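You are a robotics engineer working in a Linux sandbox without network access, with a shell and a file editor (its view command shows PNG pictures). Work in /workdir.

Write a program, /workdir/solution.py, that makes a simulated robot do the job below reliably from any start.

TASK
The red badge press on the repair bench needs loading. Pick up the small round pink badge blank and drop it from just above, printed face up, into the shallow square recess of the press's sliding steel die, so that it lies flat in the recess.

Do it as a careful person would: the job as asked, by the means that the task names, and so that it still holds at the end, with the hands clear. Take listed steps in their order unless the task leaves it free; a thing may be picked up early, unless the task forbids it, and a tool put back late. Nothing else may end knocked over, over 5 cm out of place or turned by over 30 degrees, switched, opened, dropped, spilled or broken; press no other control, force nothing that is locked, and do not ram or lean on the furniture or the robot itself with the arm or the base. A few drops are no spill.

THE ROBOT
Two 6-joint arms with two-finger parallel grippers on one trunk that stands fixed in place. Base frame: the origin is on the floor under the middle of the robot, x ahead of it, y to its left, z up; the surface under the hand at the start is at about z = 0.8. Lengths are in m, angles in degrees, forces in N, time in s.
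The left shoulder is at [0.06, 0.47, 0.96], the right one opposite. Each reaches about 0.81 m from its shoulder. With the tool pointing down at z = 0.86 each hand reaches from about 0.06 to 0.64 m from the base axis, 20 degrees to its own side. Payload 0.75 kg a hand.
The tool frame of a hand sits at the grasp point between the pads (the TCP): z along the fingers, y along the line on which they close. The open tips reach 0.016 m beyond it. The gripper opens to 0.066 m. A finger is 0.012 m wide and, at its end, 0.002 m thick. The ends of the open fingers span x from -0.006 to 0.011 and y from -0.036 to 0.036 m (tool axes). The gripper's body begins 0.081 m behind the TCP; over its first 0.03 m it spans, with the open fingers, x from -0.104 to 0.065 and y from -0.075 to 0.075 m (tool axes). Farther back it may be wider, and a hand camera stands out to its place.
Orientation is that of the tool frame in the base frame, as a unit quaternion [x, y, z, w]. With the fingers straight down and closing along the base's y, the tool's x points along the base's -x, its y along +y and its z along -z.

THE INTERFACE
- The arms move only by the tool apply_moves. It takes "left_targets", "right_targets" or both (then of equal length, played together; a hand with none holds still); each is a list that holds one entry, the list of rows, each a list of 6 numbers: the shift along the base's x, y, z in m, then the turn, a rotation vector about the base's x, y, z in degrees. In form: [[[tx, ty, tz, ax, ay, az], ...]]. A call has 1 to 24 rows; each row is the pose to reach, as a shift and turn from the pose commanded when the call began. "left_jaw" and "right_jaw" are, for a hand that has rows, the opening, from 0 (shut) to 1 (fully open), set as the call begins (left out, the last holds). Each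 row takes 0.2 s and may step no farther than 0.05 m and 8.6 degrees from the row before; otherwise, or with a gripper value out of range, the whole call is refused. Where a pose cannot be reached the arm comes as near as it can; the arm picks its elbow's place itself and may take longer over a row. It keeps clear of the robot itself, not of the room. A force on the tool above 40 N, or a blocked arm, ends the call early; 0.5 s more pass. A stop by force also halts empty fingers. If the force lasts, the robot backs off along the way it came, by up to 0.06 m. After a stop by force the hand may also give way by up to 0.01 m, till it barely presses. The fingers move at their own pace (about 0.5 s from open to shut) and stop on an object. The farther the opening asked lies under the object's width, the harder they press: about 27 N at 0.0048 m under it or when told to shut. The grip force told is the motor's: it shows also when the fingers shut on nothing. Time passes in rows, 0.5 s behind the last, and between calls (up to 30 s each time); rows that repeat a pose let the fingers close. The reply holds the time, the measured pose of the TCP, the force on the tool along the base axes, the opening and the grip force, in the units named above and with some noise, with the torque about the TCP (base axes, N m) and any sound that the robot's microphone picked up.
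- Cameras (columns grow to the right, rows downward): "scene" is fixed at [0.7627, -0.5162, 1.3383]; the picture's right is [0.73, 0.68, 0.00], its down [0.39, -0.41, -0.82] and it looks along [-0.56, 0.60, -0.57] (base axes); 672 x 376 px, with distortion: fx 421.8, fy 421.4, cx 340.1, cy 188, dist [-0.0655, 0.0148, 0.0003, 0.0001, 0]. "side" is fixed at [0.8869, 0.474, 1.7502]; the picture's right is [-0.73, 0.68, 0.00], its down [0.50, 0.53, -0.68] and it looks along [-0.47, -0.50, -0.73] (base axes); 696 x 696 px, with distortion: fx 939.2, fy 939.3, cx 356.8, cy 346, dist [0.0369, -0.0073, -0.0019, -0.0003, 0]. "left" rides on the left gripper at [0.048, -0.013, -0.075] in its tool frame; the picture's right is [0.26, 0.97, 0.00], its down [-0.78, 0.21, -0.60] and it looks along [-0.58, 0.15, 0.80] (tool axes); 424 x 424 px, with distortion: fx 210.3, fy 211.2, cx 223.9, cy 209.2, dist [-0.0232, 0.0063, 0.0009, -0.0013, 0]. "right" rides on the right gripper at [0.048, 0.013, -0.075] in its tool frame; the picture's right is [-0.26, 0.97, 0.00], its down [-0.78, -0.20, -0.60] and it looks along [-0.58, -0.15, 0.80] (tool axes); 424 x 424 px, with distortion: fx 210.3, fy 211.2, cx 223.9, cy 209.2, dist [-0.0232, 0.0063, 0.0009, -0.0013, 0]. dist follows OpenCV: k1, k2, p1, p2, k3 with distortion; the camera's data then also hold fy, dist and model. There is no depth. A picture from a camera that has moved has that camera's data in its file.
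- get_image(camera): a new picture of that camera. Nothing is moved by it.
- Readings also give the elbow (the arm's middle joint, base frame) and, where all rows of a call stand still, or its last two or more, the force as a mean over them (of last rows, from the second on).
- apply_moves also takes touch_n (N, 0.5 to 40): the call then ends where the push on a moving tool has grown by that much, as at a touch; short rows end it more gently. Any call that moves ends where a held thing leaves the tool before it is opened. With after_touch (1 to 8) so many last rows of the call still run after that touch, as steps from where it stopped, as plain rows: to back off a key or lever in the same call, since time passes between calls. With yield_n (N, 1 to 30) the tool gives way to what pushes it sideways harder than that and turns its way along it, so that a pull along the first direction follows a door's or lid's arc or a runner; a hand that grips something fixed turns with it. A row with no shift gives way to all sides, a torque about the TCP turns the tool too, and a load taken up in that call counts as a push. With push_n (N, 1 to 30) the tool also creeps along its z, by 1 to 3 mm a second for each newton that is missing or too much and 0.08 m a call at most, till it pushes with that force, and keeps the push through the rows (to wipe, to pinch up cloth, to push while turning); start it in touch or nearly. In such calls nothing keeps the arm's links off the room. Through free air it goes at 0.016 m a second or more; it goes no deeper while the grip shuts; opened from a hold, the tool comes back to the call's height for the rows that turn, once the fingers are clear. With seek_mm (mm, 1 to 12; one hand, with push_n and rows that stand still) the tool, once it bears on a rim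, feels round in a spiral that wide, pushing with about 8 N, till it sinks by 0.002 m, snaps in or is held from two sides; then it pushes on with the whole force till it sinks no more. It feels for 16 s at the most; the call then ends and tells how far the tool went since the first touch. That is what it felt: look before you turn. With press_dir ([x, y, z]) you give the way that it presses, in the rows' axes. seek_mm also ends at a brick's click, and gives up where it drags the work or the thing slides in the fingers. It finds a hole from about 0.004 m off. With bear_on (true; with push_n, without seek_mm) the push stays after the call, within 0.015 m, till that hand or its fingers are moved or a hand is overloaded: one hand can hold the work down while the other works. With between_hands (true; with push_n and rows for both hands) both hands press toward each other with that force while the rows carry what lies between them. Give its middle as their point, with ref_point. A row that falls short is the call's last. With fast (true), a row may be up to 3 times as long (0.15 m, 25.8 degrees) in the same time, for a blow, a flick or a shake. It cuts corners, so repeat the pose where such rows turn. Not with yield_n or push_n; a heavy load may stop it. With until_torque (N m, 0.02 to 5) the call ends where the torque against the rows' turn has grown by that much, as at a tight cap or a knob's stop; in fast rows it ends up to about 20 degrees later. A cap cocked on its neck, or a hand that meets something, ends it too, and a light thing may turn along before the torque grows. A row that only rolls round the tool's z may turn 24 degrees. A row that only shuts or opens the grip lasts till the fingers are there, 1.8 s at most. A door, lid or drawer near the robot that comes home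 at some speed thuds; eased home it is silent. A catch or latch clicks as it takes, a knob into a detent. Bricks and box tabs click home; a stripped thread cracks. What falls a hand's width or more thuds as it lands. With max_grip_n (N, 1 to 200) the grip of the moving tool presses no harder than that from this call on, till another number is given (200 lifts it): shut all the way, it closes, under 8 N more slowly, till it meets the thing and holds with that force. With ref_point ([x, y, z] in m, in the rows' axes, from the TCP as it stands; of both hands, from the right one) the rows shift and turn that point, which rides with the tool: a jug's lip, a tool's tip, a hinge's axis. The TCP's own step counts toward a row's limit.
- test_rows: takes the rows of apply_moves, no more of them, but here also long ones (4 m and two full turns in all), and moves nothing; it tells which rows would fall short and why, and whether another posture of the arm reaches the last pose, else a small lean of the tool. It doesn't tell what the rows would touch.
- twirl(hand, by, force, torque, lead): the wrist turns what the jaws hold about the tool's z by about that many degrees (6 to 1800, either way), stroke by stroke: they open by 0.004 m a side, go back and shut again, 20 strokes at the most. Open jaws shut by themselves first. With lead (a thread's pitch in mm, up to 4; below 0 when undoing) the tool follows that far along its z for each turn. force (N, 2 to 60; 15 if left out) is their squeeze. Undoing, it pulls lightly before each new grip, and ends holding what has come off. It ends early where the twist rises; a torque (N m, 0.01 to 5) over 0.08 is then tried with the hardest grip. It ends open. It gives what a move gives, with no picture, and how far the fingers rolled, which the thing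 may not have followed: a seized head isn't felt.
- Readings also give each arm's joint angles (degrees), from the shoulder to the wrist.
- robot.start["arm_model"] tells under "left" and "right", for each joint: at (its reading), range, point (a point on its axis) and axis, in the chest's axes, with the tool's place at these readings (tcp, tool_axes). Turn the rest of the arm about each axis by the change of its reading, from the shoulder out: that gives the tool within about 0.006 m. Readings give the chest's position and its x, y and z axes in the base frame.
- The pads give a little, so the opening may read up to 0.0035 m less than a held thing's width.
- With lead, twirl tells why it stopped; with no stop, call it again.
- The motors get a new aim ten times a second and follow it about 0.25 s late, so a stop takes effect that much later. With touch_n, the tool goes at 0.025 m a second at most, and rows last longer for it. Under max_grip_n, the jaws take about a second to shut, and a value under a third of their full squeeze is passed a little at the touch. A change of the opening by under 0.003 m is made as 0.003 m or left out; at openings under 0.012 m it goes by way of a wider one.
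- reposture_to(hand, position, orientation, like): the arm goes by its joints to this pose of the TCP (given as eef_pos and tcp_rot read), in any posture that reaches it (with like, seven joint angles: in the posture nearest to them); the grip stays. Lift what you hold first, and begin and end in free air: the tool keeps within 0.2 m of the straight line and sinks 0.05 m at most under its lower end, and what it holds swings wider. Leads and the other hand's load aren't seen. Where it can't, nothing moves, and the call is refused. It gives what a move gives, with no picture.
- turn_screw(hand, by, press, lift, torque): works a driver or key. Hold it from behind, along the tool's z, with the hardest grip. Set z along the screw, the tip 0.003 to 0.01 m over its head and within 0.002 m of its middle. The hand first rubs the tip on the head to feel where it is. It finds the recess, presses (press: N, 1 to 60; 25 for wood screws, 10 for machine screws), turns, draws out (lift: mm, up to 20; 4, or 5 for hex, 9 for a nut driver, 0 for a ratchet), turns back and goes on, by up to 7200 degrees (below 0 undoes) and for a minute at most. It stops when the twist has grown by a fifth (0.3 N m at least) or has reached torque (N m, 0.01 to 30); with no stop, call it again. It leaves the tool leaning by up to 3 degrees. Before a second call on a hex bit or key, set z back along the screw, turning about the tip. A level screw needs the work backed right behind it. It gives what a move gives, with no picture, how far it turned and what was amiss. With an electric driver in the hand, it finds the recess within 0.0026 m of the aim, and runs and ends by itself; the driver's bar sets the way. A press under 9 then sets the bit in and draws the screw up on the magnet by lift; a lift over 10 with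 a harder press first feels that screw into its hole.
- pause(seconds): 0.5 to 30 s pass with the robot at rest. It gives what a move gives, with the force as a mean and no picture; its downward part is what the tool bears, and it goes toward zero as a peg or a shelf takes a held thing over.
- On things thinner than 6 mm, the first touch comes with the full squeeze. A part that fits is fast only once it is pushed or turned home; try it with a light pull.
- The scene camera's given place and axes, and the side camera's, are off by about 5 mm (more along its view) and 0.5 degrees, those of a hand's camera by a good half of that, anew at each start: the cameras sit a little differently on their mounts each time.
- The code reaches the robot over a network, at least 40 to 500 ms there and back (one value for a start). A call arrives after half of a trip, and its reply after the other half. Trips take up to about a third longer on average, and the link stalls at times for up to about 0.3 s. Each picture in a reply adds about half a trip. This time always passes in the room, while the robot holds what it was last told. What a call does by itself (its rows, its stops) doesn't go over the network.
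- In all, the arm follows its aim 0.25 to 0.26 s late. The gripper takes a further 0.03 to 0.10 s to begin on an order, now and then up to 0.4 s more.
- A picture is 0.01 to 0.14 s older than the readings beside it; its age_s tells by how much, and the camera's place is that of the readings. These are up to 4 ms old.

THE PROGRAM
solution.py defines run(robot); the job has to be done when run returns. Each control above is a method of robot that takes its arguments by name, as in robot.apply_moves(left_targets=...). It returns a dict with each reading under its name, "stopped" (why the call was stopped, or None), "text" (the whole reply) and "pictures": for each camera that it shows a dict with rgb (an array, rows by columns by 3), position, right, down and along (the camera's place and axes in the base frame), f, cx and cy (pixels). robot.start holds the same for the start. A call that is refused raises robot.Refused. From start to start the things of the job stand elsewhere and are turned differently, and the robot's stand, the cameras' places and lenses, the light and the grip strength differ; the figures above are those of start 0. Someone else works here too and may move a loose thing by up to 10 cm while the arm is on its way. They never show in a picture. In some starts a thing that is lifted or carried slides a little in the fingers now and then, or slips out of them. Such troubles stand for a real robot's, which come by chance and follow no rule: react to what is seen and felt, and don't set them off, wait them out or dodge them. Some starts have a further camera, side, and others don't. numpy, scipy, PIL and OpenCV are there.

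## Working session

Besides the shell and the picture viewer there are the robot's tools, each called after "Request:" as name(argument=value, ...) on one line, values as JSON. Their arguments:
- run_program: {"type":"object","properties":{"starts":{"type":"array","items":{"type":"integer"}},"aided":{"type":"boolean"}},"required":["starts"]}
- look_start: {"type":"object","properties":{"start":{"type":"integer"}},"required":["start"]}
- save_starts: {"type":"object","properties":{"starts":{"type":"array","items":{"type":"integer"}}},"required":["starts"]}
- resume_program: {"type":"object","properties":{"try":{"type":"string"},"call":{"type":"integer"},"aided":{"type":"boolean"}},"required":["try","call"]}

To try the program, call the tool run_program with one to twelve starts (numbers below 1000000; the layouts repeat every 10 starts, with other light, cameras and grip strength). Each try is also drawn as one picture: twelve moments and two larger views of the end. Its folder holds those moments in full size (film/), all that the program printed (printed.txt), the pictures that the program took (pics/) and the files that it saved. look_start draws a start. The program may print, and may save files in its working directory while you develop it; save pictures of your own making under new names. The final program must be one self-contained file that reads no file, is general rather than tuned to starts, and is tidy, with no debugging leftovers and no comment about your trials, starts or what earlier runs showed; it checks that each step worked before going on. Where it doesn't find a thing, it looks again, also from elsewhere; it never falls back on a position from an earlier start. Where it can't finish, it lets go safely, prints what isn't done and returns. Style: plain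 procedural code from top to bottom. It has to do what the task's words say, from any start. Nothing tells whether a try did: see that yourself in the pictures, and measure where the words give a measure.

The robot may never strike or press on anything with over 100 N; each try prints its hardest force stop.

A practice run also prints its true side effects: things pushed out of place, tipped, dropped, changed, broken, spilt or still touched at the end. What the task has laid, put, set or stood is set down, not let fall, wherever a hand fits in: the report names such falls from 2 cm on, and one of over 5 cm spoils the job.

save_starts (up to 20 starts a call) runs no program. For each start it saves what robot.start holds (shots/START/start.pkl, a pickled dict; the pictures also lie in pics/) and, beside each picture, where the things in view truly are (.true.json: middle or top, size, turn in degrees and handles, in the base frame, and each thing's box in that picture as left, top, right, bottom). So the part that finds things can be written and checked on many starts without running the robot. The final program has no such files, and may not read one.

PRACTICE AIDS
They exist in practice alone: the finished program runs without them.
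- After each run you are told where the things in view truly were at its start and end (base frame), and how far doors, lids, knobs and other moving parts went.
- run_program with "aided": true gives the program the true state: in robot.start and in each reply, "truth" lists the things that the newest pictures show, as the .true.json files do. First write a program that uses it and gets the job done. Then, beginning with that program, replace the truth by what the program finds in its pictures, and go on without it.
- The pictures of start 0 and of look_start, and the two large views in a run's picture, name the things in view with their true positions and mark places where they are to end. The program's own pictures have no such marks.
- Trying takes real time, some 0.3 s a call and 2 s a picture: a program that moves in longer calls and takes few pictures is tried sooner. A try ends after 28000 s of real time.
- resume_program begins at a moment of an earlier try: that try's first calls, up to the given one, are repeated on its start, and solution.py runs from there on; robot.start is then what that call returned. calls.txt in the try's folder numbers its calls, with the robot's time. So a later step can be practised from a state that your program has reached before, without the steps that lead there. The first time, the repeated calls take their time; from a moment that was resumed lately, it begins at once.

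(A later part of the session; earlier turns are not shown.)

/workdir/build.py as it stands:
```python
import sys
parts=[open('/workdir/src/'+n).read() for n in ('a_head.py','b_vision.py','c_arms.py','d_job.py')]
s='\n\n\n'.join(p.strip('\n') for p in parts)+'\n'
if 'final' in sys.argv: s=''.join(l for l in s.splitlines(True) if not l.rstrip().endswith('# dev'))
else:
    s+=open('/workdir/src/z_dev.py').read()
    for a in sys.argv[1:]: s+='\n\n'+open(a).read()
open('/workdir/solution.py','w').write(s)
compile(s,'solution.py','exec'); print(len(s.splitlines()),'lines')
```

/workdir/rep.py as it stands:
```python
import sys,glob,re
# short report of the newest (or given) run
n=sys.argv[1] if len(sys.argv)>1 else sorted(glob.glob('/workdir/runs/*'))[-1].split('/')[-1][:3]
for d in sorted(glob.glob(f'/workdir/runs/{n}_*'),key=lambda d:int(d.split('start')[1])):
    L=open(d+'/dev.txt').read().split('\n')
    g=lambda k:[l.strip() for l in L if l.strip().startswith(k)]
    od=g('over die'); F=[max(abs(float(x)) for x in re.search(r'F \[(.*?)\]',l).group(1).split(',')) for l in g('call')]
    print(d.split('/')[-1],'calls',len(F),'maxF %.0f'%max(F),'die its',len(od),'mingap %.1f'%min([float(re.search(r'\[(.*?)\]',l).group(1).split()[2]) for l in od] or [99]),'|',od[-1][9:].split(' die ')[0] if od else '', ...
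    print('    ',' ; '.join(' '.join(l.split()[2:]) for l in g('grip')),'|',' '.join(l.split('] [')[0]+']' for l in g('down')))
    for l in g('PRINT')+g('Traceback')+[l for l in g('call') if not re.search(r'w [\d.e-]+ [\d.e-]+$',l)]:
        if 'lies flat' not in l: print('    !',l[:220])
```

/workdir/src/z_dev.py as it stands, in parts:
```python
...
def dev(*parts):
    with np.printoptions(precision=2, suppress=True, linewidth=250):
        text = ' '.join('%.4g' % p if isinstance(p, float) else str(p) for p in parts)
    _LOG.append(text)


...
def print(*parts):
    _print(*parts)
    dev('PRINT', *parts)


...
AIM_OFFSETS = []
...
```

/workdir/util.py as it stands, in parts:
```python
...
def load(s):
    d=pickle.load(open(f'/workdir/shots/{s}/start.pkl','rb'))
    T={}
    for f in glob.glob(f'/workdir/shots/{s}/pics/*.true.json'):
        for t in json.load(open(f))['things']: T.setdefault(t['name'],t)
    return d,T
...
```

```bash
cd /workdir && python rep.py
```

```text
015_start10 calls 40 maxF 25 die its 6 mingap 2.9 | [0.18 0.2  2.9 ] tilt 1.191 | lies [ 0.37  0.77 -2.9 ] [-0.14 -0.01]
     0.1804 right 13.02 0 ; 0.02134 left -33.24 0 ; 0.07963 left -36.09 9 | down [-0.25 -0.59  0.19] down [-0.18  0.73  0.28]
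    ! PRINT Trying again: the blank is not where it was seen.
015_start12 calls 45 maxF 20 die its 4 mingap 2.5 | [-0.32  0.2   2.55] tilt 1.522 | lies [-0.46  0.55 -2.9 ] [ 0.05 -0.07]
     0.1484 right 15.69 0 ; 0.1125 right 22.92 0 ; 0.01984 left -33.14 0 | down [-1.07 -0.17  0.12] down [-1.21 -1.42 -0.23] down [-0.42  1.    0.07]
    ! PRINT Trying again: the right arm stopped: stopped in row 14 (right hand): the held thing left the tool; the commanded pose is now the measured one.
    ! PRINT Trying again: the blank is no longer in the hand.
    ! call 25 t 45.3 F [-5.6, -5.7, -2.3] w 0 18 stopped in row 14 (right hand): the held thing left the tool; the commanded pose is now the measured one
015_start15 calls 33 maxF 28 die its 14 mingap 2.7 | [ 0.12 -0.46  2.85] tilt 1.88 | lies [-0.04  0.32 -2.89] [ 0.26 -0.07]
     0.07219 left -45.53 15 | down [ 2.09  2.07 -0.49]
015_start16 calls 36 maxF 18 die its 7 mingap 2.3 | [-0.18  0.3   2.26] tilt 1.709 | lies [-0.47  0.73 -2.93] [-0.09 -0.13]
     0.05073 right 29.35 0 ; 0.01901 left -31.9 0 | down [0.13 0.03 0.32] down [ 0.55  0.69 -0.85] down [0.28 1.28 0.11]
015_start17 calls 21 maxF 18 die its 5 mingap 3.9 | [-0.18 -0.09  4.05] tilt 0.9119 | lies [-0.07  0.06 -3.26] [-0.6  -0.16]
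     0.01703 left -12.86 0 | down [ 0.73  0.47 -0.34]
015_start18 calls 38 maxF 20 die its 8 mingap 3.4 | [ 0.14 -0.04  3.42] tilt 1.18 | lies [ 0.23  0.12 -3.33] [-0.45  0.06]
     0.06347 right 29.83 0 ; 0.05933 left -32.76 0 | down [-1.11 -0.55 -0.8 ] down [-1.62  0.52  0.3 ]
015_start19 calls 38 maxF 20 die its 10 mingap 1.2 | [ 0.09 -0.18  2.73] tilt 0.4379 | lies [-0.27 -0.11 -2.82] [ 0.22 -0.06]
     0.114 right 12.98 0 ; 0.02188 left -30.6 6 | down [-0.86 -0.55  0.25] down [0.16 0.05 0.19]
015_start20 calls 37 maxF 15 die its 11 mingap 3.4 | [ 0.29 -0.4   3.54] tilt 1.056 | lies [ 0.26 -0.35 -2.9 ] [-0.32 -0.17]
     0.1771 right 13.33 0 ; 0.02229 left -33.18 0 | down [-0.55 -0.32  0.18] down [ 0.09 -0.15  0.24]
015_start21 calls 37 maxF 17 die its 10 mingap 2.6 | [-0.23 -0.23  2.76] tilt 0.3783 | lies [-0.11  0.05 -3.03] [-0.27 -0.32]
     0.04802 right 22.01 0 ; 0.03058 left -33.96 0 | down [ 0.02 -0.46  0.33] down [ 1.22 -0.6  -0.27]
015_start22 calls 33 maxF 20 die its 3 mingap 3.8 | [-0.25  0.36  3.8 ] tilt 0.7629 | lies [-0.05  0.53 -3.15] [-0.18 -0.16]
     0.1405 right 16.43 0 ; 0.05622 right 25.12 0 ; 0.02064 left -33.29 0 | down [-2.19 -1.13  0.28] down [ 0.65  0.71 -0.54]
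    ! PRINT Trying again: the blank is not where it was seen.
015_start23 calls 27 maxF 19 die its 7 mingap 2.2 | [-0.19  0.24  2.65] tilt 0.6562 | lies [ 0.11  0.58 -3.09] [-0.31 -0.21]
     0.02026 left -63.12 9 ; 0.06209 left -32 15 | down [-0.34  0.6  -0.98] down [-0.14  0.75 -0.86] down [-0.77  1.89 -1.76]
    ! PRINT Trying again: the blank is not where it was seen.
015_start24 calls 38 maxF 18 die its 6 mingap 3.0 | [ 0.06 -0.01  3.41] tilt 0.4112 | lies [ 0.56  0.22 -3.06] [-0.11 -0.13]
     0.01629 right 25.29 24 ; 0.01647 left -28.07 0 | down [ 0.4   0.3  -0.03] down [ 0.32  0.15 -0.05]
```

```bash
cd /workdir && cat > held.py <<'EOF'
import sys,glob,re,numpy as np
for n in sys.argv[1:]:
  for d in sorted(glob.glob(f'/workdir/runs/{n}_*'),key=lambda d:int(d.split('start')[1])):
    seq=[];out=[]
    for l in open(d+'/dev.txt'):
        l=l.strip()
        if l.startswith('grip'): seq=[]
        if l.startswith('held'):
            v=np.array([float(x) for g in re.findall(r'\[(.*?)\]',l) for x in g.split()])
            if seq and (abs(v-seq[-1])[:3].max()>0.8 or abs(v-seq[-1])[3:].max()>3): out.append(f'{seq[-1]} -> {v}')
            seq.append(v)
    if out: print(d.split('/')[-1],*out,sep='\n    ')
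EOF
python held.py 014 015; grep -n -B12 -A14 "held thing left" runs/015_start12/dev.txt | cut -c1-150 | head -40; grep -E "down|held|blank \[" runs/015_start23/dev.txt | cut -c1-150 | head -16
```

```text
014_start7
    [ 4.74  0.18 11.64 -0.22 -0.57] -> [ 5.94  0.19 11.49 -0.36 -0.19]
015_start16
    [ 3.75 -0.3  11.52  0.19  0.4 ] -> [ 5.14 -0.24 12.17  0.26  0.32]
    [ 4.62 -0.03 11.83 -0.33  0.2 ] -> [ 4.6  -0.04 14.32 -0.26  0.6 ]
015_start23
    [ 7.940e+00 -1.000e-02  1.404e+01 -1.540e+01 -3.800e-01] -> [  9.82  -0.29  13.35 -15.53   0.21]
35-   call 18 t 33.7 F [-4.6, -2.0, -0.1] w 0.056 0.1  
36-VIEW 9 right call 19 
37-  blank [ 488.8  -158.65  803.29] [-1.33 -0.3 ] miss [ 0.47 -0.4  -0.12] [ 0.07 -0.55  0.06]
38-   call 20 t 36.2 F [-17.1, -12.1, -0.4] w 0.056 0.1  
39-follow right 3 at [ 493.1 -157.4  815.3] miss [-0.78 -0.25 -1.92] q [ 0.    0.09  0.22  0.07 -0.19  0.03] drv [ 0.19  1.    1.   -1.   -1.    0.77]
40-VIEW 10 right call 21 
41-  down [-1.07 -0.17  0.12] [ 0.04  0.18 -0.05]
42-   call 22 t 38.5 F [-15.5, -11.0, 0.4] w 0.0367 23.2  
43-   call 23 t 40.7 F [-7.2, -5.5, -5.7] w 0.0367 23.4  
44-follow right 4 at [ 490.4 -159.1  825.3] miss [ 3.   1.9 11.1] q [ 0.01 -1.15 -0.08 -0.1  -0.15 -0.08] drv [-0.   -1.   -1.    0.07  1.   -0.2 ] sa
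45-VIEW 11 right call 24 
46-  held [ 5.31 -0.25 11.87] [-0.28 -0.17] w 0.0367
47:   call 25 t 45.3 F [-5.6, -5.7, -2.3] w 0 18 stopped in row 14 (right hand): the held thing left the tool; the commanded pose is now the measured 
48:PRINT Trying again: the right arm stopped: stopped in row 14 (right hand): the held thing left the tool; the commanded pose is now the measured one
49-VIEW 12 right call 26 
50-PRINT Trying again: the blank is no longer in the hand.
51-   call 27 t 48.7 F [0.5, 0.3, -2.1] w 0 18  
52-follow right 7 at [ 372.1 -163.9  876.9] miss [0.8 0.6 3.1] q [ 0.01 -0.15 -0.41 -0.07  0.48  0.04] drv [-0.   -1.   -1.    0.16  1.   -0.35] sag [
53-   call 28 t 50.7 F [2.9, 2.7, -0.7] w 0.0557 0  
54-VIEW 13 right call 29 
55-grip 30.07 0.1125 right 22.92 0
56-go_to rooms [160.73  86.94  86.94]
57-   call 30 t 54.1 F [0.5, -0.2, -2.6] w 0.0557 0.2  
58-follow right 7 at [ 390.4 -163.7  854. ] miss [0.62 0.48 1.36] q [-0.01 -0.16 -0.01  0.01 -0.11 -0.21] drv [ 0.    1.    1.   -0.17 -1.    0.36] sa
59-VIEW 14 right call 31 
60-  blank [ 387.81 -164.03  802.94] [-0.99 -0.25] miss [0.1  0.96 1.  ] [ 0.13 -0.43  0.19]
61-   call 32 t 56.8 F [-0.9, -1.5, -2.8] w 0.0557 0  
62-follow right 4 at [ 392.3 -163.3  821.6] miss [-1.26  0.7   2.41] q [ 0.14 -0.42  0.2   0.11  0.05 -0.01] drv [ 0.82  1.    1.   -1.   -1.    0.75]
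  blank [350.55 -77.51 803.72] [-1.43 -0.3 ] miss [ 1.05 -3.13  3.82] [-0.11  0.79 -0.17]
  blank [350.83 -77.27 803.56] [-1.75 -0.35] miss [-0.06 -0.53  0.96] [0.59 0.77 0.04]
  blank [349.32 -77.01 803.01] [-1.5  -0.56] miss [-0.82 -1.46  1.71] [-0.41  0.04 -0.22]
  blank [349.61 -77.54 804.14] [-1.58 -0.47] miss [-0.26 -0.76  2.94] [-0.26  0.14  0.16]
  down [-0.34  0.6  -0.98] [ 0.26  0.17 -0.11]
  down [-0.14  0.75 -0.86] [ 0.14  0.4  -0.02]
  down [-0.77  1.89 -1.76] [ 0.67  0.25 -0.05]
  held [ 7.94 -0.01 14.04] [-15.4   -0.38] w 0.0374
  held [ 9.82 -0.29 13.35] [-15.53   0.21] w 0.0366
  held [ 9.85 -0.3  13.28] [-15.59   0.22] w 0.0366
  held [ 9.85 -0.3  13.28] [-15.61   0.21] w 0.0366
  held [ 9.87 -0.3  13.24] [-15.61   0.25] w 0.0366
  held [ 9.87 -0.3  13.24] [-15.66   0.24] w 0.0366
  held [ 9.86 -0.3  13.28] [-15.6    0.24] w 0.0366
  held [ 9.86 -0.3  13.26] [-15.62   0.25] w 0.0366
```

```bash
cd /workdir && grep -B3 -A1 -E "down \[" runs/015_start23/dev.txt | cut -c1-200; grep -E "held" runs/015_start15/dev.txt | head -2;  grep -E "held" runs/015_start24/dev.txt | head -3
```

```text
   call 19 t 35 F [-1.5, 2.9, -3.4] w 0.0559 0.1  
follow left 3 at [350.9 -79.5 818.8] miss [ 0.04  0.83 -2.95] q [-0.07  0.32 -0.11  0.14  0.11 -0.25] drv [-0.35  1.    1.    1.   -1.    1.  ] sag [ 0.05 -0.58 -2.1  -0.13  1.38  0.12] slk [0.13 1.47
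VIEW 11 left call 20 
  down [-0.34  0.6  -0.98] [ 0.26  0.17 -0.11]
   call 21 t 36.9 F [-6.0, 12.7, -1.4] w 0.0559 0  
follow left 2 at [350.9 -79.8 818.8] miss [-0.23  0.93 -4.98] q [-0.09  0.34  0.24  0.23 -0.32 -0.11] drv [-0.36  1.    0.62  0.8  -1.   -1.  ] sag [ 0.05 -0.58 -2.1  -0.13  1.38  0.12] slk [0.13 1.47
VIEW 12 left call 22 
  down [-0.14  0.75 -0.86] [ 0.14  0.4  -0.02]
   call 23 t 38.9 F [-10.0, 19.0, -1.2] w 0.0559 0  
follow left 2 at [351.6 -80.5 819.4] miss [-0.66  1.5  -8.46] q [-0.01  0.91 -0.25  0.04  0.14 -0.11] drv [-1.  1.  1.  1. -1. -1.] sag [ 0.05 -0.58 -2.1  -0.13  1.38  0.12] slk [0.13 1.47 0.15 0.1  0
VIEW 13 left call 24 
  down [-0.77  1.89 -1.76] [ 0.67  0.25 -0.05]
   call 25 t 40.9 F [-0.6, 1.7, 0.9] w 0.0374 31.9  
  held [ 5.83  0.21 12.86] [-14.77  -0.44] w 0.037
  held [ 5.84  0.2  12.85] [-14.79  -0.43] w 0.037
  held [ 5.28 -0.23 13.04] [-23.11  -0.04] w 0.0371
  held [ 5.29 -0.22 13.06] [-23.13  -0.02] w 0.0371
  held [ 3.81  0.27 12.09] [ 0.1  -0.17] w 0.0374
```

```bash
cd /workdir && cat > exp/rim.py <<'EOF'
def _run(robot, _plain=_run):
    rng = np.random.default_rng(int(abs(robot.start["left_eef_pos"][0]) * 1e4 + abs(robot.start["right_eef_pos"][1]) * 1e7))
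    for _ in range(3):
        a, r = rng.uniform(0, 6.28), rng.uniform(0.0015, 0.006)
        AIM_OFFSETS.append([r * np.cos(a), r * np.sin(a), 0])
    dev('OFFSETS', np.array(AIM_OFFSETS) * 1e3)
    _plain(robot)
EOF
python build.py exp/rim.py
```

```text
982 lines
```

Request:
run_program(starts=[27,37,33], aided=true)

```text
start 27: the program ran to its end; ended at 23 s after 14 calls; force stops 3, the hardest at 54 N; side effects: badger tipped; badger was pushed out of place; badger lever is still touched; picture: runs/016_start27/film.png
truly, at the start (base frame, m): badge blank middle [0.394, 0.029, 0.802], turned 73.0 degrees; badge press die cup top [0.41, 0.16, 0.837], turned 0.0 degrees; badge press lever middle [0.41, 0.239, 1.139], turned to -0.0 degrees (shut 0.0, open 55.0); badge press ram middle [0.41, 0.275, 0.9], slid to 0.0 (shut 0.0, open 0.029); badge press middle [0.41, 0.24, 0.895], turned 0.0 degrees; solder reel middle [0.56, 0.28, 0.813], turned -90.0 degrees; badge press die middle [0.41, 0.155, 0.829], slid to 0.0 (shut 0.0, open 0.115); battery tester bay spring middle [0.545, 0.004, 0.827], slid to -0.0 (shut 0.0, open 0.003); pedal board middle [0.58, 0.42, 0.81], turned -95.0 degrees; battery tester test button middle [0.57, -0.034, 0.829], slid to -0.0 (shut 0.0, open 0.002); flat batteries tray middle [0.56, 0.145, 0.808], turned -90.0 degrees; brass tip cleaner middle [0.67, 0.26, 0.815], turned -90.0 degrees; battery tester middle [0.585, -0.015, 0.816], turned -90.0 degrees; yellow patch cable middle [0.601, -0.21, 0.804]; preamp board middle [0.7, 0.42, 0.81], turned -86.0 degrees; soldering iron middle [0.792, 0.27, 0.902], turned -90.0 degrees
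truly, at the end (base frame, m): badge blank middle [0.394, 0.029, 0.802], turned 73.0 degrees; badge press die cup top [0.348, 0.137, 0.876], turned -1.0 degrees; badge press die middle [0.356, 0.132, 0.876], slid to 0.0 (shut 0.0, open 0.115); badge press middle [0.292, 0.218, 0.878], turned -1.0 degrees; badge press ram middle [0.288, 0.253, 0.878], slid to -0.0 (shut 0.0, open 0.029); flat batteries tray middle [0.56, 0.145, 0.808], turned -90.0 degrees; battery tester bay spring middle [0.545, 0.004, 0.827], slid to -0.0 (shut 0.0, open 0.003); badge press lever middle [0.049, 0.222, 0.886], turned to -0.0 degrees (shut 0.0, open 55.0); battery tester test button middle [0.57, -0.034, 0.829], slid to -0.0 (shut 0.0, open 0.002); battery tester middle [0.585, -0.015, 0.816], turned -90.0 degrees; battery tray middle [0.69, 0.1, 0.807], turned -90.0 degrees; battery middle [0.69, 0.049, 0.811], turned -90.0 degrees; grey patch cable middle [0.601, -0.36, 0.804]; yellow patch cable middle [0.601, -0.21, 0.804]; felt bench block middle [0.715, -0.005, 0.812], turned -90.0 degrees; cassette middle [0.57, -0.56, 0.804], turned -98.0 degrees
truly, parts that move: badge press lever turns from 0 (shut) to 55 (open) degrees: -0 at the start, -0 to 0.3 on the way, -0 at the end; badge press ram slides from 0 (shut) to 29 (open) mm: 0 at the start, 0 to 0.2 on the way, -0 at the end; badge press die slides from 0 (shut) to 115 (open) mm: 0 at the start, 0 to 0 on the way, 0 at the end; battery tester bay spring slides from 0 (shut) to 3 (open) mm: -0 at the start, -0 to -0 on the way, -0 at the end; battery tester test button slides from 0 (shut) to 2 (open) mm: -0 at the start, -0 to -0 on the way, -0 at the end
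Looking again: the left arm stopped: stopped in row 3 (left hand): the force on the tool passed its limit at 40 N (the readings are from after the stop); the commanded pose is now the measured one.
Looking again: the press is not in plain sight.
Looking again: the left arm stopped: stopped in row 4 (left hand): the force on the tool passed its limit at 54 N (the readings are from after the stop); the commanded pose is now the measured one.
Looking again: the left arm stopped: stopped in row 9 (left hand): the force on the tool passed its limit at 40 N (the readings are from after the stop); the commanded pose is now the measured one.
Not done: the blank is not in the die's recess, as the press's die was not found.

start 37: the program ran to its end; ended at 68 s after 44 calls; force stops 0; side effects: none; picture: runs/016_start37/film.png
truly, at the start (base frame, m): badge blank middle [0.394, 0.029, 0.802], turned 73.0 degrees; badge press die cup top [0.41, 0.16, 0.837], turned 0.0 degrees; badge press lever middle [0.41, 0.239, 1.139], turned to -0.0 degrees (shut 0.0, open 55.0); badge press ram middle [0.41, 0.275, 0.9], slid to 0.0 (shut 0.0, open 0.029); badge press middle [0.41, 0.24, 0.895], turned 0.0 degrees; badge press die middle [0.41, 0.155, 0.829], slid to 0.0 (shut 0.0, open 0.115); solder reel middle [0.56, 0.28, 0.813], turned -90.0 degrees; flat batteries tray middle [0.56, 0.145, 0.808], turned -90.0 degrees; battery tester bay spring middle [0.545, 0.004, 0.827], slid to -0.0 (shut 0.0, open 0.003); battery tester test button middle [0.57, -0.034, 0.829], slid to -0.0 (shut 0.0, open 0.002); battery tester middle [0.585, -0.015, 0.816], turned -90.0 degrees; pedal board middle [0.58, 0.42, 0.81], turned -95.0 degrees; yellow patch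 cable middle [0.601, -0.21, 0.804]; brass tip cleaner middle [0.67, 0.26, 0.815], turned -90.0 degrees
truly, at the end (base frame, m): badge blank middle [0.411, 0.16, 0.839], turned 85.0 degrees; badge press die cup top [0.41, 0.16, 0.837], turned 0.0 degrees; badge press ram middle [0.41, 0.275, 0.9], slid to 0.0 (shut 0.0, open 0.029); badge press middle [0.41, 0.24, 0.895], turned 0.0 degrees; badge press die middle [0.41, 0.155, 0.829], slid to 0.0 (shut 0.0, open 0.115); badge press lever middle [0.41, 0.239, 1.139], turned to -0.0 degrees (shut 0.0, open 55.0); solder reel middle [0.56, 0.28, 0.813], turned -90.0 degrees; grey patch cable middle [0.601, -0.36, 0.804]; flat batteries tray middle [0.56, 0.145, 0.808], turned -90.0 degrees; yellow patch cable middle [0.601, -0.21, 0.804]; pedal board middle [0.58, 0.42, 0.81], turned -95.0 degrees; cassette middle [0.57, -0.56, 0.804], turned -98.0 degrees; battery tester bay spring middle [0.545, 0.004, 0.827], slid to -0.0 (shut 0.0, open 0.003); battery tester test button middle [0.57, -0.034, 0.829], slid to -0.0 (shut 0.0, open 0.002)
truly, parts that move: badge press lever turns from 0 (shut) to 55 (open) degrees: -0 at the start, -0 to -0 on the way, -0 at the end; badge press ram slides from 0 (shut) to 29 (open) mm: 0 at the start, 0 to 0 on the way, 0 at the end; badge press die slides from 0 (shut) to 115 (open) mm: 0 at the start, 0 to 0 on the way, 0 at the end; battery tester bay spring slides from 0 (shut) to 3 (open) mm: -0 at the start, -0 to -0 on the way, -0 at the end; battery tester test button slides from 0 (shut) to 2 (open) mm: -0 at the start, -0 to -0 on the way, -0 at the end
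The blank lies flat in the die's recess, printed face up.

start 33: the program ran to its end; ended at 103 s after 69 calls; force stops 0; side effects: none; picture: runs/016_start33/film.png
truly, at the start (base frame, m): badge blank middle [0.419, -0.006, 0.802], turned 175.0 degrees; badge press die cup top [0.41, 0.11, 0.837], turned 0.0 degrees; badge press ram middle [0.41, 0.225, 0.9], slid to 0.0 (shut 0.0, open 0.029); badge press lever middle [0.41, 0.189, 1.139], turned to -0.0 degrees (shut 0.0, open 55.0); badge press middle [0.41, 0.19, 0.895], turned 0.0 degrees; badge press die middle [0.41, 0.105, 0.829], slid to 0.0 (shut 0.0, open 0.115); battery tester test button middle [0.57, -0.084, 0.829], slid to -0.0 (shut 0.0, open 0.002); solder reel middle [0.56, 0.23, 0.813], turned -90.0 degrees; flat batteries tray middle [0.56, 0.095, 0.808], turned -90.0 degrees; battery tester middle [0.585, -0.065, 0.816], turned -90.0 degrees; yellow patch cable middle [0.601, -0.26, 0.804]; pedal board middle [0.58, 0.37, 0.81], turned -95.0 degrees; brass tip cleaner middle [0.67, 0.21, 0.815], turned -90.0 degrees; battery middle [0.69, -0.001, 0.811], turned -90.0 degrees; battery middle [0.69, 0.101, 0.811], turned -90.0 degrees; battery middle [0.69, 0.033, 0.811], turned -90.0 degrees
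truly, at the end (base frame, m): badge blank middle [0.409, 0.11, 0.839], turned -47.0 degrees; badge press die cup top [0.41, 0.11, 0.837], turned 0.0 degrees; badge press ram middle [0.41, 0.225, 0.9], slid to 0.0 (shut 0.0, open 0.029); badge press middle [0.41, 0.19, 0.895], turned 0.0 degrees; badge press die middle [0.41, 0.105, 0.829], slid to 0.0 (shut 0.0, open 0.115); badge press lever middle [0.41, 0.189, 1.139], turned to -0.0 degrees (shut 0.0, open 55.0); solder reel middle [0.56, 0.23, 0.813], turned -90.0 degrees; yellow patch cable middle [0.601, -0.26, 0.804]; grey patch cable middle [0.601, -0.41, 0.804]; flat batteries tray middle [0.56, 0.095, 0.808], turned -90.0 degrees; pedal board middle [0.58, 0.37, 0.81], turned -95.0 degrees; battery tester test button middle [0.57, -0.084, 0.829], slid to -0.0 (shut 0.0, open 0.002); battery tester bay spring middle [0.545, -0.046, 0.827], slid to -0.0 (shut 0.0, open 0.003); battery tester middle [0.585, -0.065, 0.816], turned -90.0 degrees
truly, parts that move: badge press ram slides from 0 (shut) to 29 (open) mm: 0 at the start, 0 to 0 on the way, 0 at the end; badge press lever turns from 0 (shut) to 55 (open) degrees: -0 at the start, -0 to -0 on the way, -0 at the end; badge press die slides from 0 (shut) to 115 (open) mm: 0 at the start, 0 to 0 on the way, 0 at the end; battery tester test button slides from 0 (shut) to 2 (open) mm: -0 at the start, -0 to -0 on the way, -0 at the end; battery tester bay spring slides from 0 (shut) to 3 (open) mm: -0 at the start, -0 to -0 on the way, -0 at the end
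Trying again: the left arm stopped: stopped in row 4 (left hand): the held thing left the tool; the commanded pose is now the measured one.
Trying again: the blank is no longer in the hand.
The blank lies flat in the die's recess, printed face up.
```

```bash
cd /workdir && for s in 27 37 33; do echo == $s; grep -A2 OFFSETS runs/016_start$s/dev.txt | tr '\n' ' '; echo; grep -E "^grip|lies|down|PRINT|Trace" runs/016_start$s/dev.txt | cut -c1-150; done
```

```text
== 27
OFFSETS [[ 0.88  2.14  0.  ]  [ 1.33  1.71  0.  ]  [ 2.23 -1.7   0.  ]] 
PRINT Looking again: the left arm stopped: stopped in row 3 (left hand): the force on the tool passed its limit at 40 N (the readings are from after t
PRINT Looking again: the press is not in plain sight.
PRINT Looking again: the left arm stopped: stopped in row 4 (left hand): the force on the tool passed its limit at 54 N (the readings are from after t
PRINT Looking again: the left arm stopped: stopped in row 9 (left hand): the force on the tool passed its limit at 40 N (the readings are from after t
PRINT Not done: the blank is not in the die's recess, as the press's die was not found.
== 37
OFFSETS [[ 1.8   0.92  0.  ]  [ 1.67  5.17  0.  ]  [ 2.77 -4.71  0.  ]] 
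grip 0.6789 0.01662 left -12.85 0
  down [-0.59  0.17  0.12] [ 0.2  -0.13 -0.1 ]
  lies [ 1.11  0.23 -2.91] [ 0.23 -0.05]
PRINT The blank lies flat in the die's recess, printed face up.
== 33
OFFSETS [[ 5.07 -0.09  0.  ]  [-1.68  1.86  0.  ]  [ 4.96 -0.74  0.  ]] 
grip 10.84 0.01783 left -63.44 9
  down [ 0.66 -2.06 -0.11] [-0.09 -0.   -0.15]
  lies [ 4.98 -0.33 -1.16] [-4.77  0.11]
grip 2.641 0.017 left -75.64 0
  down [ 0.09 -0.19 -3.33] [ 0.27 -0.13  0.38]
  down [ 0.1  -0.2  -3.42] [0.38 0.12 0.23]
  down [-0.99  1.03 -3.7 ] [0.53 0.38 0.15]
PRINT Trying again: the left arm stopped: stopped in row 4 (left hand): the held thing left the tool; the commanded pose is now the measured one.
PRINT Trying again: the blank is no longer in the hand.
  lies [-0.67 -0.36 -2.98] [-0.23 -0.07]
PRINT The blank lies flat in the die's recess, printed face up.
```

```bash
cd /workdir && cat runs/016_start27/dev.txt | cut -c1-220 | head -24; ls runs/016_start27 runs/016_start27/film runs/016_start27/pics; python - <<'EOF'
from util import *
for s in range(40):
    d,T=load(s); c=np.array(T['badge press die cup']['top'])
    print(s, 'L-cup', ((np.array(d['left_eef_pos'])-c)*1000).round(), 'z', d['left_eef_pos'][2], 'R', d['right_eef_pos'], np.round(d['left_tcp_rot'],2))
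EOF
```

```text
OFFSETS [[ 0.88  2.14  0.  ]
 [ 1.33  1.71  0.  ]
 [ 2.23 -1.7   0.  ]]
VIEW 0 left call 0 
VIEW 1 right call 0 
   call 1 t 4 F [-1.5, -1.6, 2.2] w 0.066 0  
follow right 13 at [ 258.9 -321.6  970.9] miss [  1.1   1.8 -10.9] q [ 0.8   1.65  0.75 -0.82 -1.64  0.87] drv [-1.   -1.    1.    0.68 -1.   -1.  ] sag [0. 0. 0. 0. 0. 0.] slk [0.17 1.2  0.3  0.15 0.2  0.15]
   call 2 t 9.4 F [-16.6, -0.3, 10.4] w 0.066 0.3  
follow left 20 at [187.8 319.7 924.2] miss [12.2 -3.4 -4.2] q [-1.38  1.62 -0.36 -0.62 -2.74 -4.89] drv [-0.    1.    1.    0.04 -1.   -0.09] sag [0. 0. 0. 0. 0. 0.] slk [0.17 1.2  0.3  0.15 0.2  0.15]
VIEW 2 left call 3 [[0.394, 0.029, 0.802]]
rough press [412. 160. 840.] 0 0.4549
go_to rooms [ 0.   28.36 28.36]
   call 4 t 11.3 F [-4.3, -11.7, -6.4] w 0.066 0 stopped in row 3 (left hand): the force on the tool passed its limit at 40 N (the readings are from after the stop); the commanded pose is now the measured one 
PRINT Looking again: the left arm stopped: stopped in row 3 (left hand): the force on the tool passed its limit at 40 N (the readings are from after the stop); the commanded pose is now the measured one.
   call 5 t 13.3 F [-26.4, 9.4, -2.8] w 0.066 0.4  
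follow left 3 at [190.5 312.1 915.3] miss [  9.5 -12.1   4.7] q [ 0.53  0.77 -1.71 -0.49 -1.62 -1.53] drv [ 1.    1.   -1.    0.02  1.    1.  ] sag [-0.9   1.05 -0.23 -0.41 -1.78 -3.18] slk [0.17 1.77 0.17 0.14 0.36 0.27
VIEW 3 left call 8 [[0.394, 0.029, 0.802]]
rough press [406. 213. 840.] 38 0.3225
PRINT Looking again: the press is not in plain sight.
   call 9 t 16 F [6.7, -9.8, 1.9] w 0.066 0 stopped in row 4 (left hand): the force on the tool passed its limit at 54 N (the readings are from after the stop); the commanded pose is now the measured one 
PRINT Looking again: the left arm stopped: stopped in row 4 (left hand): the force on the tool passed its limit at 54 N (the readings are from after the stop); the commanded pose is now the measured one.
   call 10 t 19.2 F [4.0, -8.0, -3.9] w 0.066 0.2  
follow left 9 at [196.1 150.2 907.4] miss [ 3.9 -0.2 12.6] q [-0.34 -1.31 -1.   -0.46  1.51  0.22] drv [ 1.  1. -1.  0.  1.  1.] sag [-0.56  1.55 -1.35 -0.73 -2.84 -4.18] slk [0.31 2.04 0.54 0.14 0.1  0.07]
VIEW 4 left call 13 [[0.394, 0.029, 0.802]]
runs/016_start27:
calls.txt
dev.txt
film
film.png
pics
printed.txt
solution.py
views.pkl

runs/016_start27/film:
00_0s.png
01_0s.png
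02_9s.png
03_9s.png
04_14s.png
05_14s.png
06_19s.png
07_19s.png
08_19s.png
09_19s.png
10_23s.png
11_23s.png

runs/016_start27/pics:
000_left.json
000_left.png
000_right.json
000_right.png
000_scene.json
000_scene.png
000_side.json
000_side.png
004_left.json
004_left.png
007_scene.json
007_scene.png
008_side.json
008_side.png
009_left.json
009_left.png
013_scene.json
013_scene.png
014_side.json
014_side.png
015_left.json
015_left.png
0 L-cup [-76.   0. 155.] z 0.9924 R [0.3141, -0.1641, 1.0988] [ 0.  1.  0. -0.]
1 L-cup [-148.   13.  185.] z 1.0219 R [0.3349, -0.1153, 0.9934] [ 0.    1.    0.01 -0.01]
2 L-cup [-69. -22. 155.] z 0.9919 R [0.3238, -0.1423, 1.0508] [-0.  1.  0. -0.]
3 L-cup [-162.   41.  157.] z 0.9937 R [0.3357, -0.1138, 1.0345] [ 0.  1.  0. -0.]
4 L-cup [-155.   71.  185.] z 1.0217 R [0.3364, -0.1095, 1.0482] [ 0.  1.  0. -0.]
5 L-cup [-85.  28. 187.] z 1.0241 R [0.3769, -0.181, 0.9931] [ 0.    1.    0.01 -0.  ]
6 L-cup [-147.   11.  228.] z 1.0648 R [0.3173, -0.1577, 1.0644] [ 0.  1.  0. -0.]
7 L-cup [-129.   56.  284.] z 1.1206 R [0.348, -0.0633, 0.9909] [ 0.  1.  0. -0.]
8 L-cup [-105.   17.  179.] z 1.0158 R [0.335, -0.1145, 0.9932] [ 0.    1.    0.01 -0.  ]
9 L-cup [-123.   48.  155.] z 0.9917 R [0.379, -0.1773, 0.9932] [ 0.  1.  0. -0.]
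10 L-cup [-68. -20. 201.] z 1.0383 R [0.3118, -0.1673, 1.0676] [ 0.  1.  0. -0.]
11 L-cup [-152.   21.  156.] z 0.993 R [0.2722, -0.1012, 1.0737] [ 0.  1.  0. -0.]
12 L-cup [-140.   -6.  232.] z 1.0686 R [0.3271, -0.1339, 0.9933] [ 0.  1.  0. -0.]
13 L-cup [-51. 105. 214.] z 1.0514 R [0.33, -0.1289, 0.9923] [ 0.  1.  0. -0.]
14 L-cup [-114.  125.  184.] z 1.0207 R [0.333, -0.1192, 1.037] [ 0.  1.  0. -0.]
15 L-cup [-90.  36. 156.] z 0.9933 R [0.321, -0.1488, 1.0356] [ 0.    1.    0.01 -0.01]
16 L-cup [-82.  17. 156.] z 0.9934 R [0.2605, -0.1276, 1.1012] [ 0.  1.  0. -0.]
17 L-cup [-55. 159. 259.] z 1.096 R [0.2863, -0.0453, 1.0384] [ 0.  1.  0. -0.]
18 L-cup [-120.   45.  266.] z 1.1025 R [0.3422, -0.092, 1.0162] [-0.  1.  0. -0.]
19 L-cup [-114.   13.  155.] z 0.9915 R [0.3524, -0.2259, 1.0351] [-0.    1.    0.01 -0.  ]
20 L-cup [-68. -19. 155.] z 0.9923 R [0.3208, -0.1499, 1.0665] [ 0.    1.    0.01 -0.01]
21 L-cup [-102.   66.  281.] z 1.1181 R [0.331, -0.1267, 1.0212] [ 0.    1.    0.01 -0.  ]
22 L-cup [-75.  -2. 157.] z 0.9944 R [0.3223, -0.1461, 1.0407] [ 0.  1.  0. -0.]
23 L-cup [-62. 123. 180.] z 1.0168 R [0.3377, -0.1059, 0.992] [ 0.  1.  0. -0.]
24 L-cup [-159.   77.  260.] z 1.0973 R [0.3483, -0.6893, 0.986] [ 0.  1.  0. -0.]
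25 L-cup [-157.   32.  157.] z 0.9936 R [0.3724, -0.1903, 0.9935] [ 0.  1.  0. -0.]
26 L-cup [-82.  24. 157.] z 0.9935 R [0.3188, -0.1549, 1.0632] [ 0.  1.  0. -0.]
27 L-cup [ 59. 156. 200.] z 1.0365 R [0.3441, -0.0825, 0.9913] [ 0.    1.    0.   -0.01]
28 L-cup [-168.    1.  251.] z 1.0882 R [0.3458, -0.0759, 1.0274] [ 0.  1.  0. -0.]
29 L-cup [-122.   37.  177.] z 1.014 R [0.3113, -0.1699, 1.0923] [ 0.  1.  0. -0.]
30 L-cup [-81.  15. 195.] z 1.0316 R [0.3094, -0.1723, 1.0669] [ 0.  1.  0. -0.]
31 L-cup [-79.   9. 155.] z 0.9918 R [0.332, -0.1243, 1.0547] [ 0.    1.    0.   -0.01]
32 L-cup [-133.  -25.  230.] z 1.0665 R [0.3309, -0.1254, 1.0475] [ 0.  1.  0. -0.]
33 L-cup [-99.  55. 157.] z 0.9935 R [0.34, -0.0982, 1.0248] [ 0.  1.  0. -0.]
34 L-cup [-162.   82.  273.] z 1.11 R [0.3335, -0.1189, 0.9928] [ 0.  1.  0. -0.]
35 L-cup [-76.   4. 190.] z 1.0265 R [0.2715, -0.1021, 1.0781] [ 0.  1.  0. -0.]
36 L-cup [-136.  -14.  232.] z 1.0685 R [0.3692, -0.1969, 1.0183] [ 0.  1.  0. -0.]
37 L-cup [-122.   47.  182.] z 1.0187 R [0.2803, -0.0759, 1.0503] [ 0.  1.  0. -0.]
38 L-cup [-96.   5. 263.] z 1.0999 R [0.2766, -0.087, 1.0663] [ 0.  1.  0. -0.]
39 L-cup [-131.   71.  156.] z 0.9928 R [0.3434, -0.2398, 1.086] [ 0.    1.    0.01 -0.  ]
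```

View /workdir/runs/016_start27/film.png

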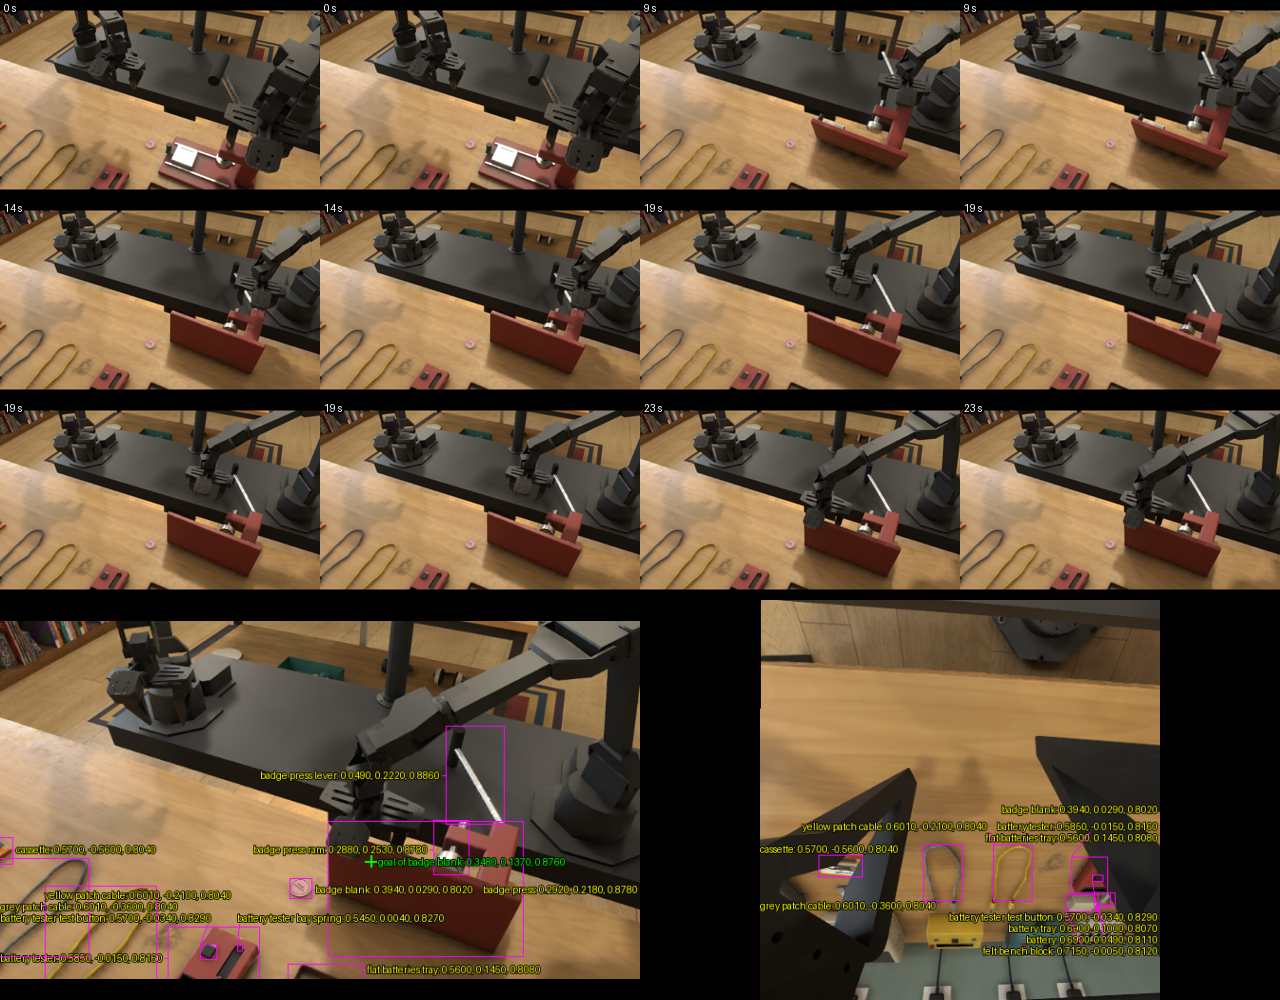

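```bash
cd /workdir; cat util.py | head -40; grep -n "def " t2.py
```

```text
import pickle, json, glob, cv2, numpy as np
np.set_printoptions(precision=4,suppress=True,linewidth=160)
def load(s):
    d=pickle.load(open(f'/workdir/shots/{s}/start.pkl','rb'))
    T={}
    for f in glob.glob(f'/workdir/shots/{s}/pics/*.true.json'):
        for t in json.load(open(f))['things']: T.setdefault(t['name'],t)
    return d,T
def proj(p,P):
    P=np.atleast_2d(np.asarray(P,float))-np.asarray(p['position'])
    R=np.array([p['right'],p['down'],p['along']],float)
    q=P@R.T
    x,y=q[:,0]/q[:,2],q[:,1]/q[:,2]
    k1,k2,p1,p2,k3=p.get('dist',[0]*5)
    r2=x*x+y*y; g=1+k1*r2+k2*r2*r2+k3*r2**3
    xd=x*g+2*p1*x*y+p2*(r2+2*x*x); yd=y*g+p1*(r2+2*y*y)+2*p2*x*y
    return np.c_[p['f']*xd+p['cx'],p.get('fy',p['f'])*yd+p['cy']]
def crop(im,c,h,out):
    M=np.array([[out/(2*h),0,out/2-c[0]*out/(2*h)],[0,out/(2*h),out/2-c[1]*out/(2*h)]])
    return cv2.warpAffine(im,M,(out,out),flags=cv2.INTER_CUBIC)
def grid(ims,n):
    ims=list(ims)
    while len(ims)%n: ims.append(np.zeros_like(ims[0]))
    return np.vstack([np.hstack(ims[i:i+n]) for i in range(0,len(ims),n)])
def save(name,rgb): cv2.imwrite(name,np.ascontiguousarray(rgb[:,:,::-1]))
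def ortho(p,x0,x1,y0,y1,z,res):
    xs=np.arange(x1,x0,-res); ys=np.arange(y1,y0,-res)
    X,Y=np.meshgrid(xs,ys,indexing='ij')
    uv=proj(p,np.c_[X.ravel(),Y.ravel(),np.full(X.size,z)]).astype(np.float32).reshape(*X.shape,2)
    return cv2.remap(p['rgb'],uv[...,0],uv[...,1],cv2.INTER_CUBIC)
from scipy.spatial.transform import Rotation as Rot
JJ=[0,1,3,4,5,6]
def fk(m,q):
    R=np.eye(3); t=np.zeros(3); ax=[]; pt=[]
    for k,j in enumerate(JJ):
        a=np.array(m['axis'][j]); a=a/np.linalg.norm(a); p=np.array(m['point'][j])
        ax.append(R@a); pt.append(R@p+t)
        Q=Rot.from_rotvec(a*np.radians(q[k]-m['at'][j])).as_matrix()
        t=R@(p-Q@p)+t; R=R@Q
    P=R@np.array(m['tcp'])+t
4:def toolof(r,h): return frame(r[h+'_eef_pos'],Rot.from_quat(r[h+'_tcp_rot']).as_matrix())
5:def draw(view,pose,outline,fits=None,z=2):
```

Request:
save_starts(starts=[40,41,42,43,44,45,46,47,48,49,50,51,52,53,54,55,56,57,58,59])

```text
shots/40: start.pkl, pics/000_scene.true.json, pics/000_right.true.json, pics/000_left.true.json, pics/000_side.true.json
shots/41: start.pkl, pics/000_scene.true.json, pics/000_right.true.json, pics/000_left.true.json, pics/000_side.true.json
shots/42: start.pkl, pics/000_scene.true.json, pics/000_right.true.json, pics/000_left.true.json, pics/000_side.true.json
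shots/43: start.pkl, pics/000_scene.true.json, pics/000_right.true.json, pics/000_left.true.json, pics/000_side.true.json
shots/44: start.pkl, pics/000_scene.true.json, pics/000_right.true.json, pics/000_left.true.json, pics/000_side.true.json
start 45: the simulator could not run this start; take another
shots/46: start.pkl, pics/000_scene.true.json, pics/000_right.true.json, pics/000_left.true.json, pics/000_side.true.json
shots/47: start.pkl, pics/000_scene.true.json, pics/000_right.true.json, pics/000_left.true.json, pics/000_side.true.json
shots/48: start.pkl, pics/000_scene.true.json, pics/000_right.true.json, pics/000_left.true.json, pics/000_side.true.json
shots/49: start.pkl, pics/000_scene.true.json, pics/000_right.true.json, pics/000_left.true.json, pics/000_side.true.json
shots/50: start.pkl, pics/000_scene.true.json, pics/000_right.true.json, pics/000_left.true.json, pics/000_side.true.json
shots/51: start.pkl, pics/000_scene.true.json, pics/000_right.true.json, pics/000_left.true.json, pics/000_side.true.json
shots/52: start.pkl, pics/000_scene.true.json, pics/000_right.true.json, pics/000_left.true.json, pics/000_side.true.json
shots/53: start.pkl, pics/000_scene.true.json, pics/000_right.true.json, pics/000_left.true.json, pics/000_side.true.json
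shots/54: start.pkl, pics/000_scene.true.json, pics/000_right.true.json, pics/000_left.true.json, pics/000_side.true.json
shots/55: start.pkl, pics/000_scene.true.json, pics/000_right.true.json, pics/000_left.true.json, pics/000_side.true.json
shots/56: start.pkl, pics/000_scene.true.json, pics/000_right.true.json, pics/000_left.true.json, pics/000_side.true.json
shots/57: start.pkl, pics/000_scene.true.json, pics/000_right.true.json, pics/000_left.true.json, pics/000_side.true.json
shots/58: start.pkl, pics/000_scene.true.json, pics/000_right.true.json, pics/000_left.true.json, pics/000_side.true.json
shots/59: start.pkl, pics/000_scene.true.json, pics/000_right.true.json, pics/000_left.true.json, pics/000_side.true.json
```

Request:
save_starts(starts=[67,77,87,97,68,78,88,98,64,74,84,94,63,73,83,93,69,79,89,99])

```text
shots/67: start.pkl, pics/000_scene.true.json, pics/000_right.true.json, pics/000_left.true.json, pics/000_side.true.json
shots/77: start.pkl, pics/000_scene.true.json, pics/000_right.true.json, pics/000_left.true.json, pics/000_side.true.json
shots/87: start.pkl, pics/000_scene.true.json, pics/000_right.true.json, pics/000_left.true.json, pics/000_side.true.json
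shots/97: start.pkl, pics/000_scene.true.json, pics/000_right.true.json, pics/000_left.true.json, pics/000_side.true.json
shots/68: start.pkl, pics/000_scene.true.json, pics/000_right.true.json, pics/000_left.true.json, pics/000_side.true.json
shots/78: start.pkl, pics/000_scene.true.json, pics/000_right.true.json, pics/000_left.true.json, pics/000_side.true.json
shots/88: start.pkl, pics/000_scene.true.json, pics/000_right.true.json, pics/000_left.true.json, pics/000_side.true.json
shots/98: start.pkl, pics/000_scene.true.json, pics/000_right.true.json, pics/000_left.true.json, pics/000_side.true.json
shots/64: start.pkl, pics/000_scene.true.json, pics/000_right.true.json, pics/000_left.true.json, pics/000_side.true.json
shots/74: start.pkl, pics/000_scene.true.json, pics/000_right.true.json, pics/000_left.true.json, pics/000_side.true.json
shots/84: start.pkl, pics/000_scene.true.json, pics/000_right.true.json, pics/000_left.true.json, pics/000_side.true.json
shots/94: start.pkl, pics/000_scene.true.json, pics/000_right.true.json, pics/000_left.true.json, pics/000_side.true.json
shots/63: start.pkl, pics/000_scene.true.json, pics/000_right.true.json, pics/000_left.true.json, pics/000_side.true.json
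shots/73: start.pkl, pics/000_scene.true.json, pics/000_right.true.json, pics/000_left.true.json, pics/000_side.true.json
shots/83: start.pkl, pics/000_scene.true.json, pics/000_right.true.json, pics/000_left.true.json, pics/000_side.true.json
shots/93: start.pkl, pics/000_scene.true.json, pics/000_right.true.json, pics/000_left.true.json, pics/000_side.true.json
shots/69: start.pkl, pics/000_scene.true.json, pics/000_right.true.json, pics/000_left.true.json, pics/000_side.true.json
shots/79: start.pkl, pics/000_scene.true.json, pics/000_right.true.json, pics/000_left.true.json, pics/000_side.true.json
shots/89: start.pkl, pics/000_scene.true.json, pics/000_right.true.json, pics/000_left.true.json, pics/000_side.true.json
shots/99: start.pkl, pics/000_scene.true.json, pics/000_right.true.json, pics/000_left.true.json, pics/000_side.true.json
```

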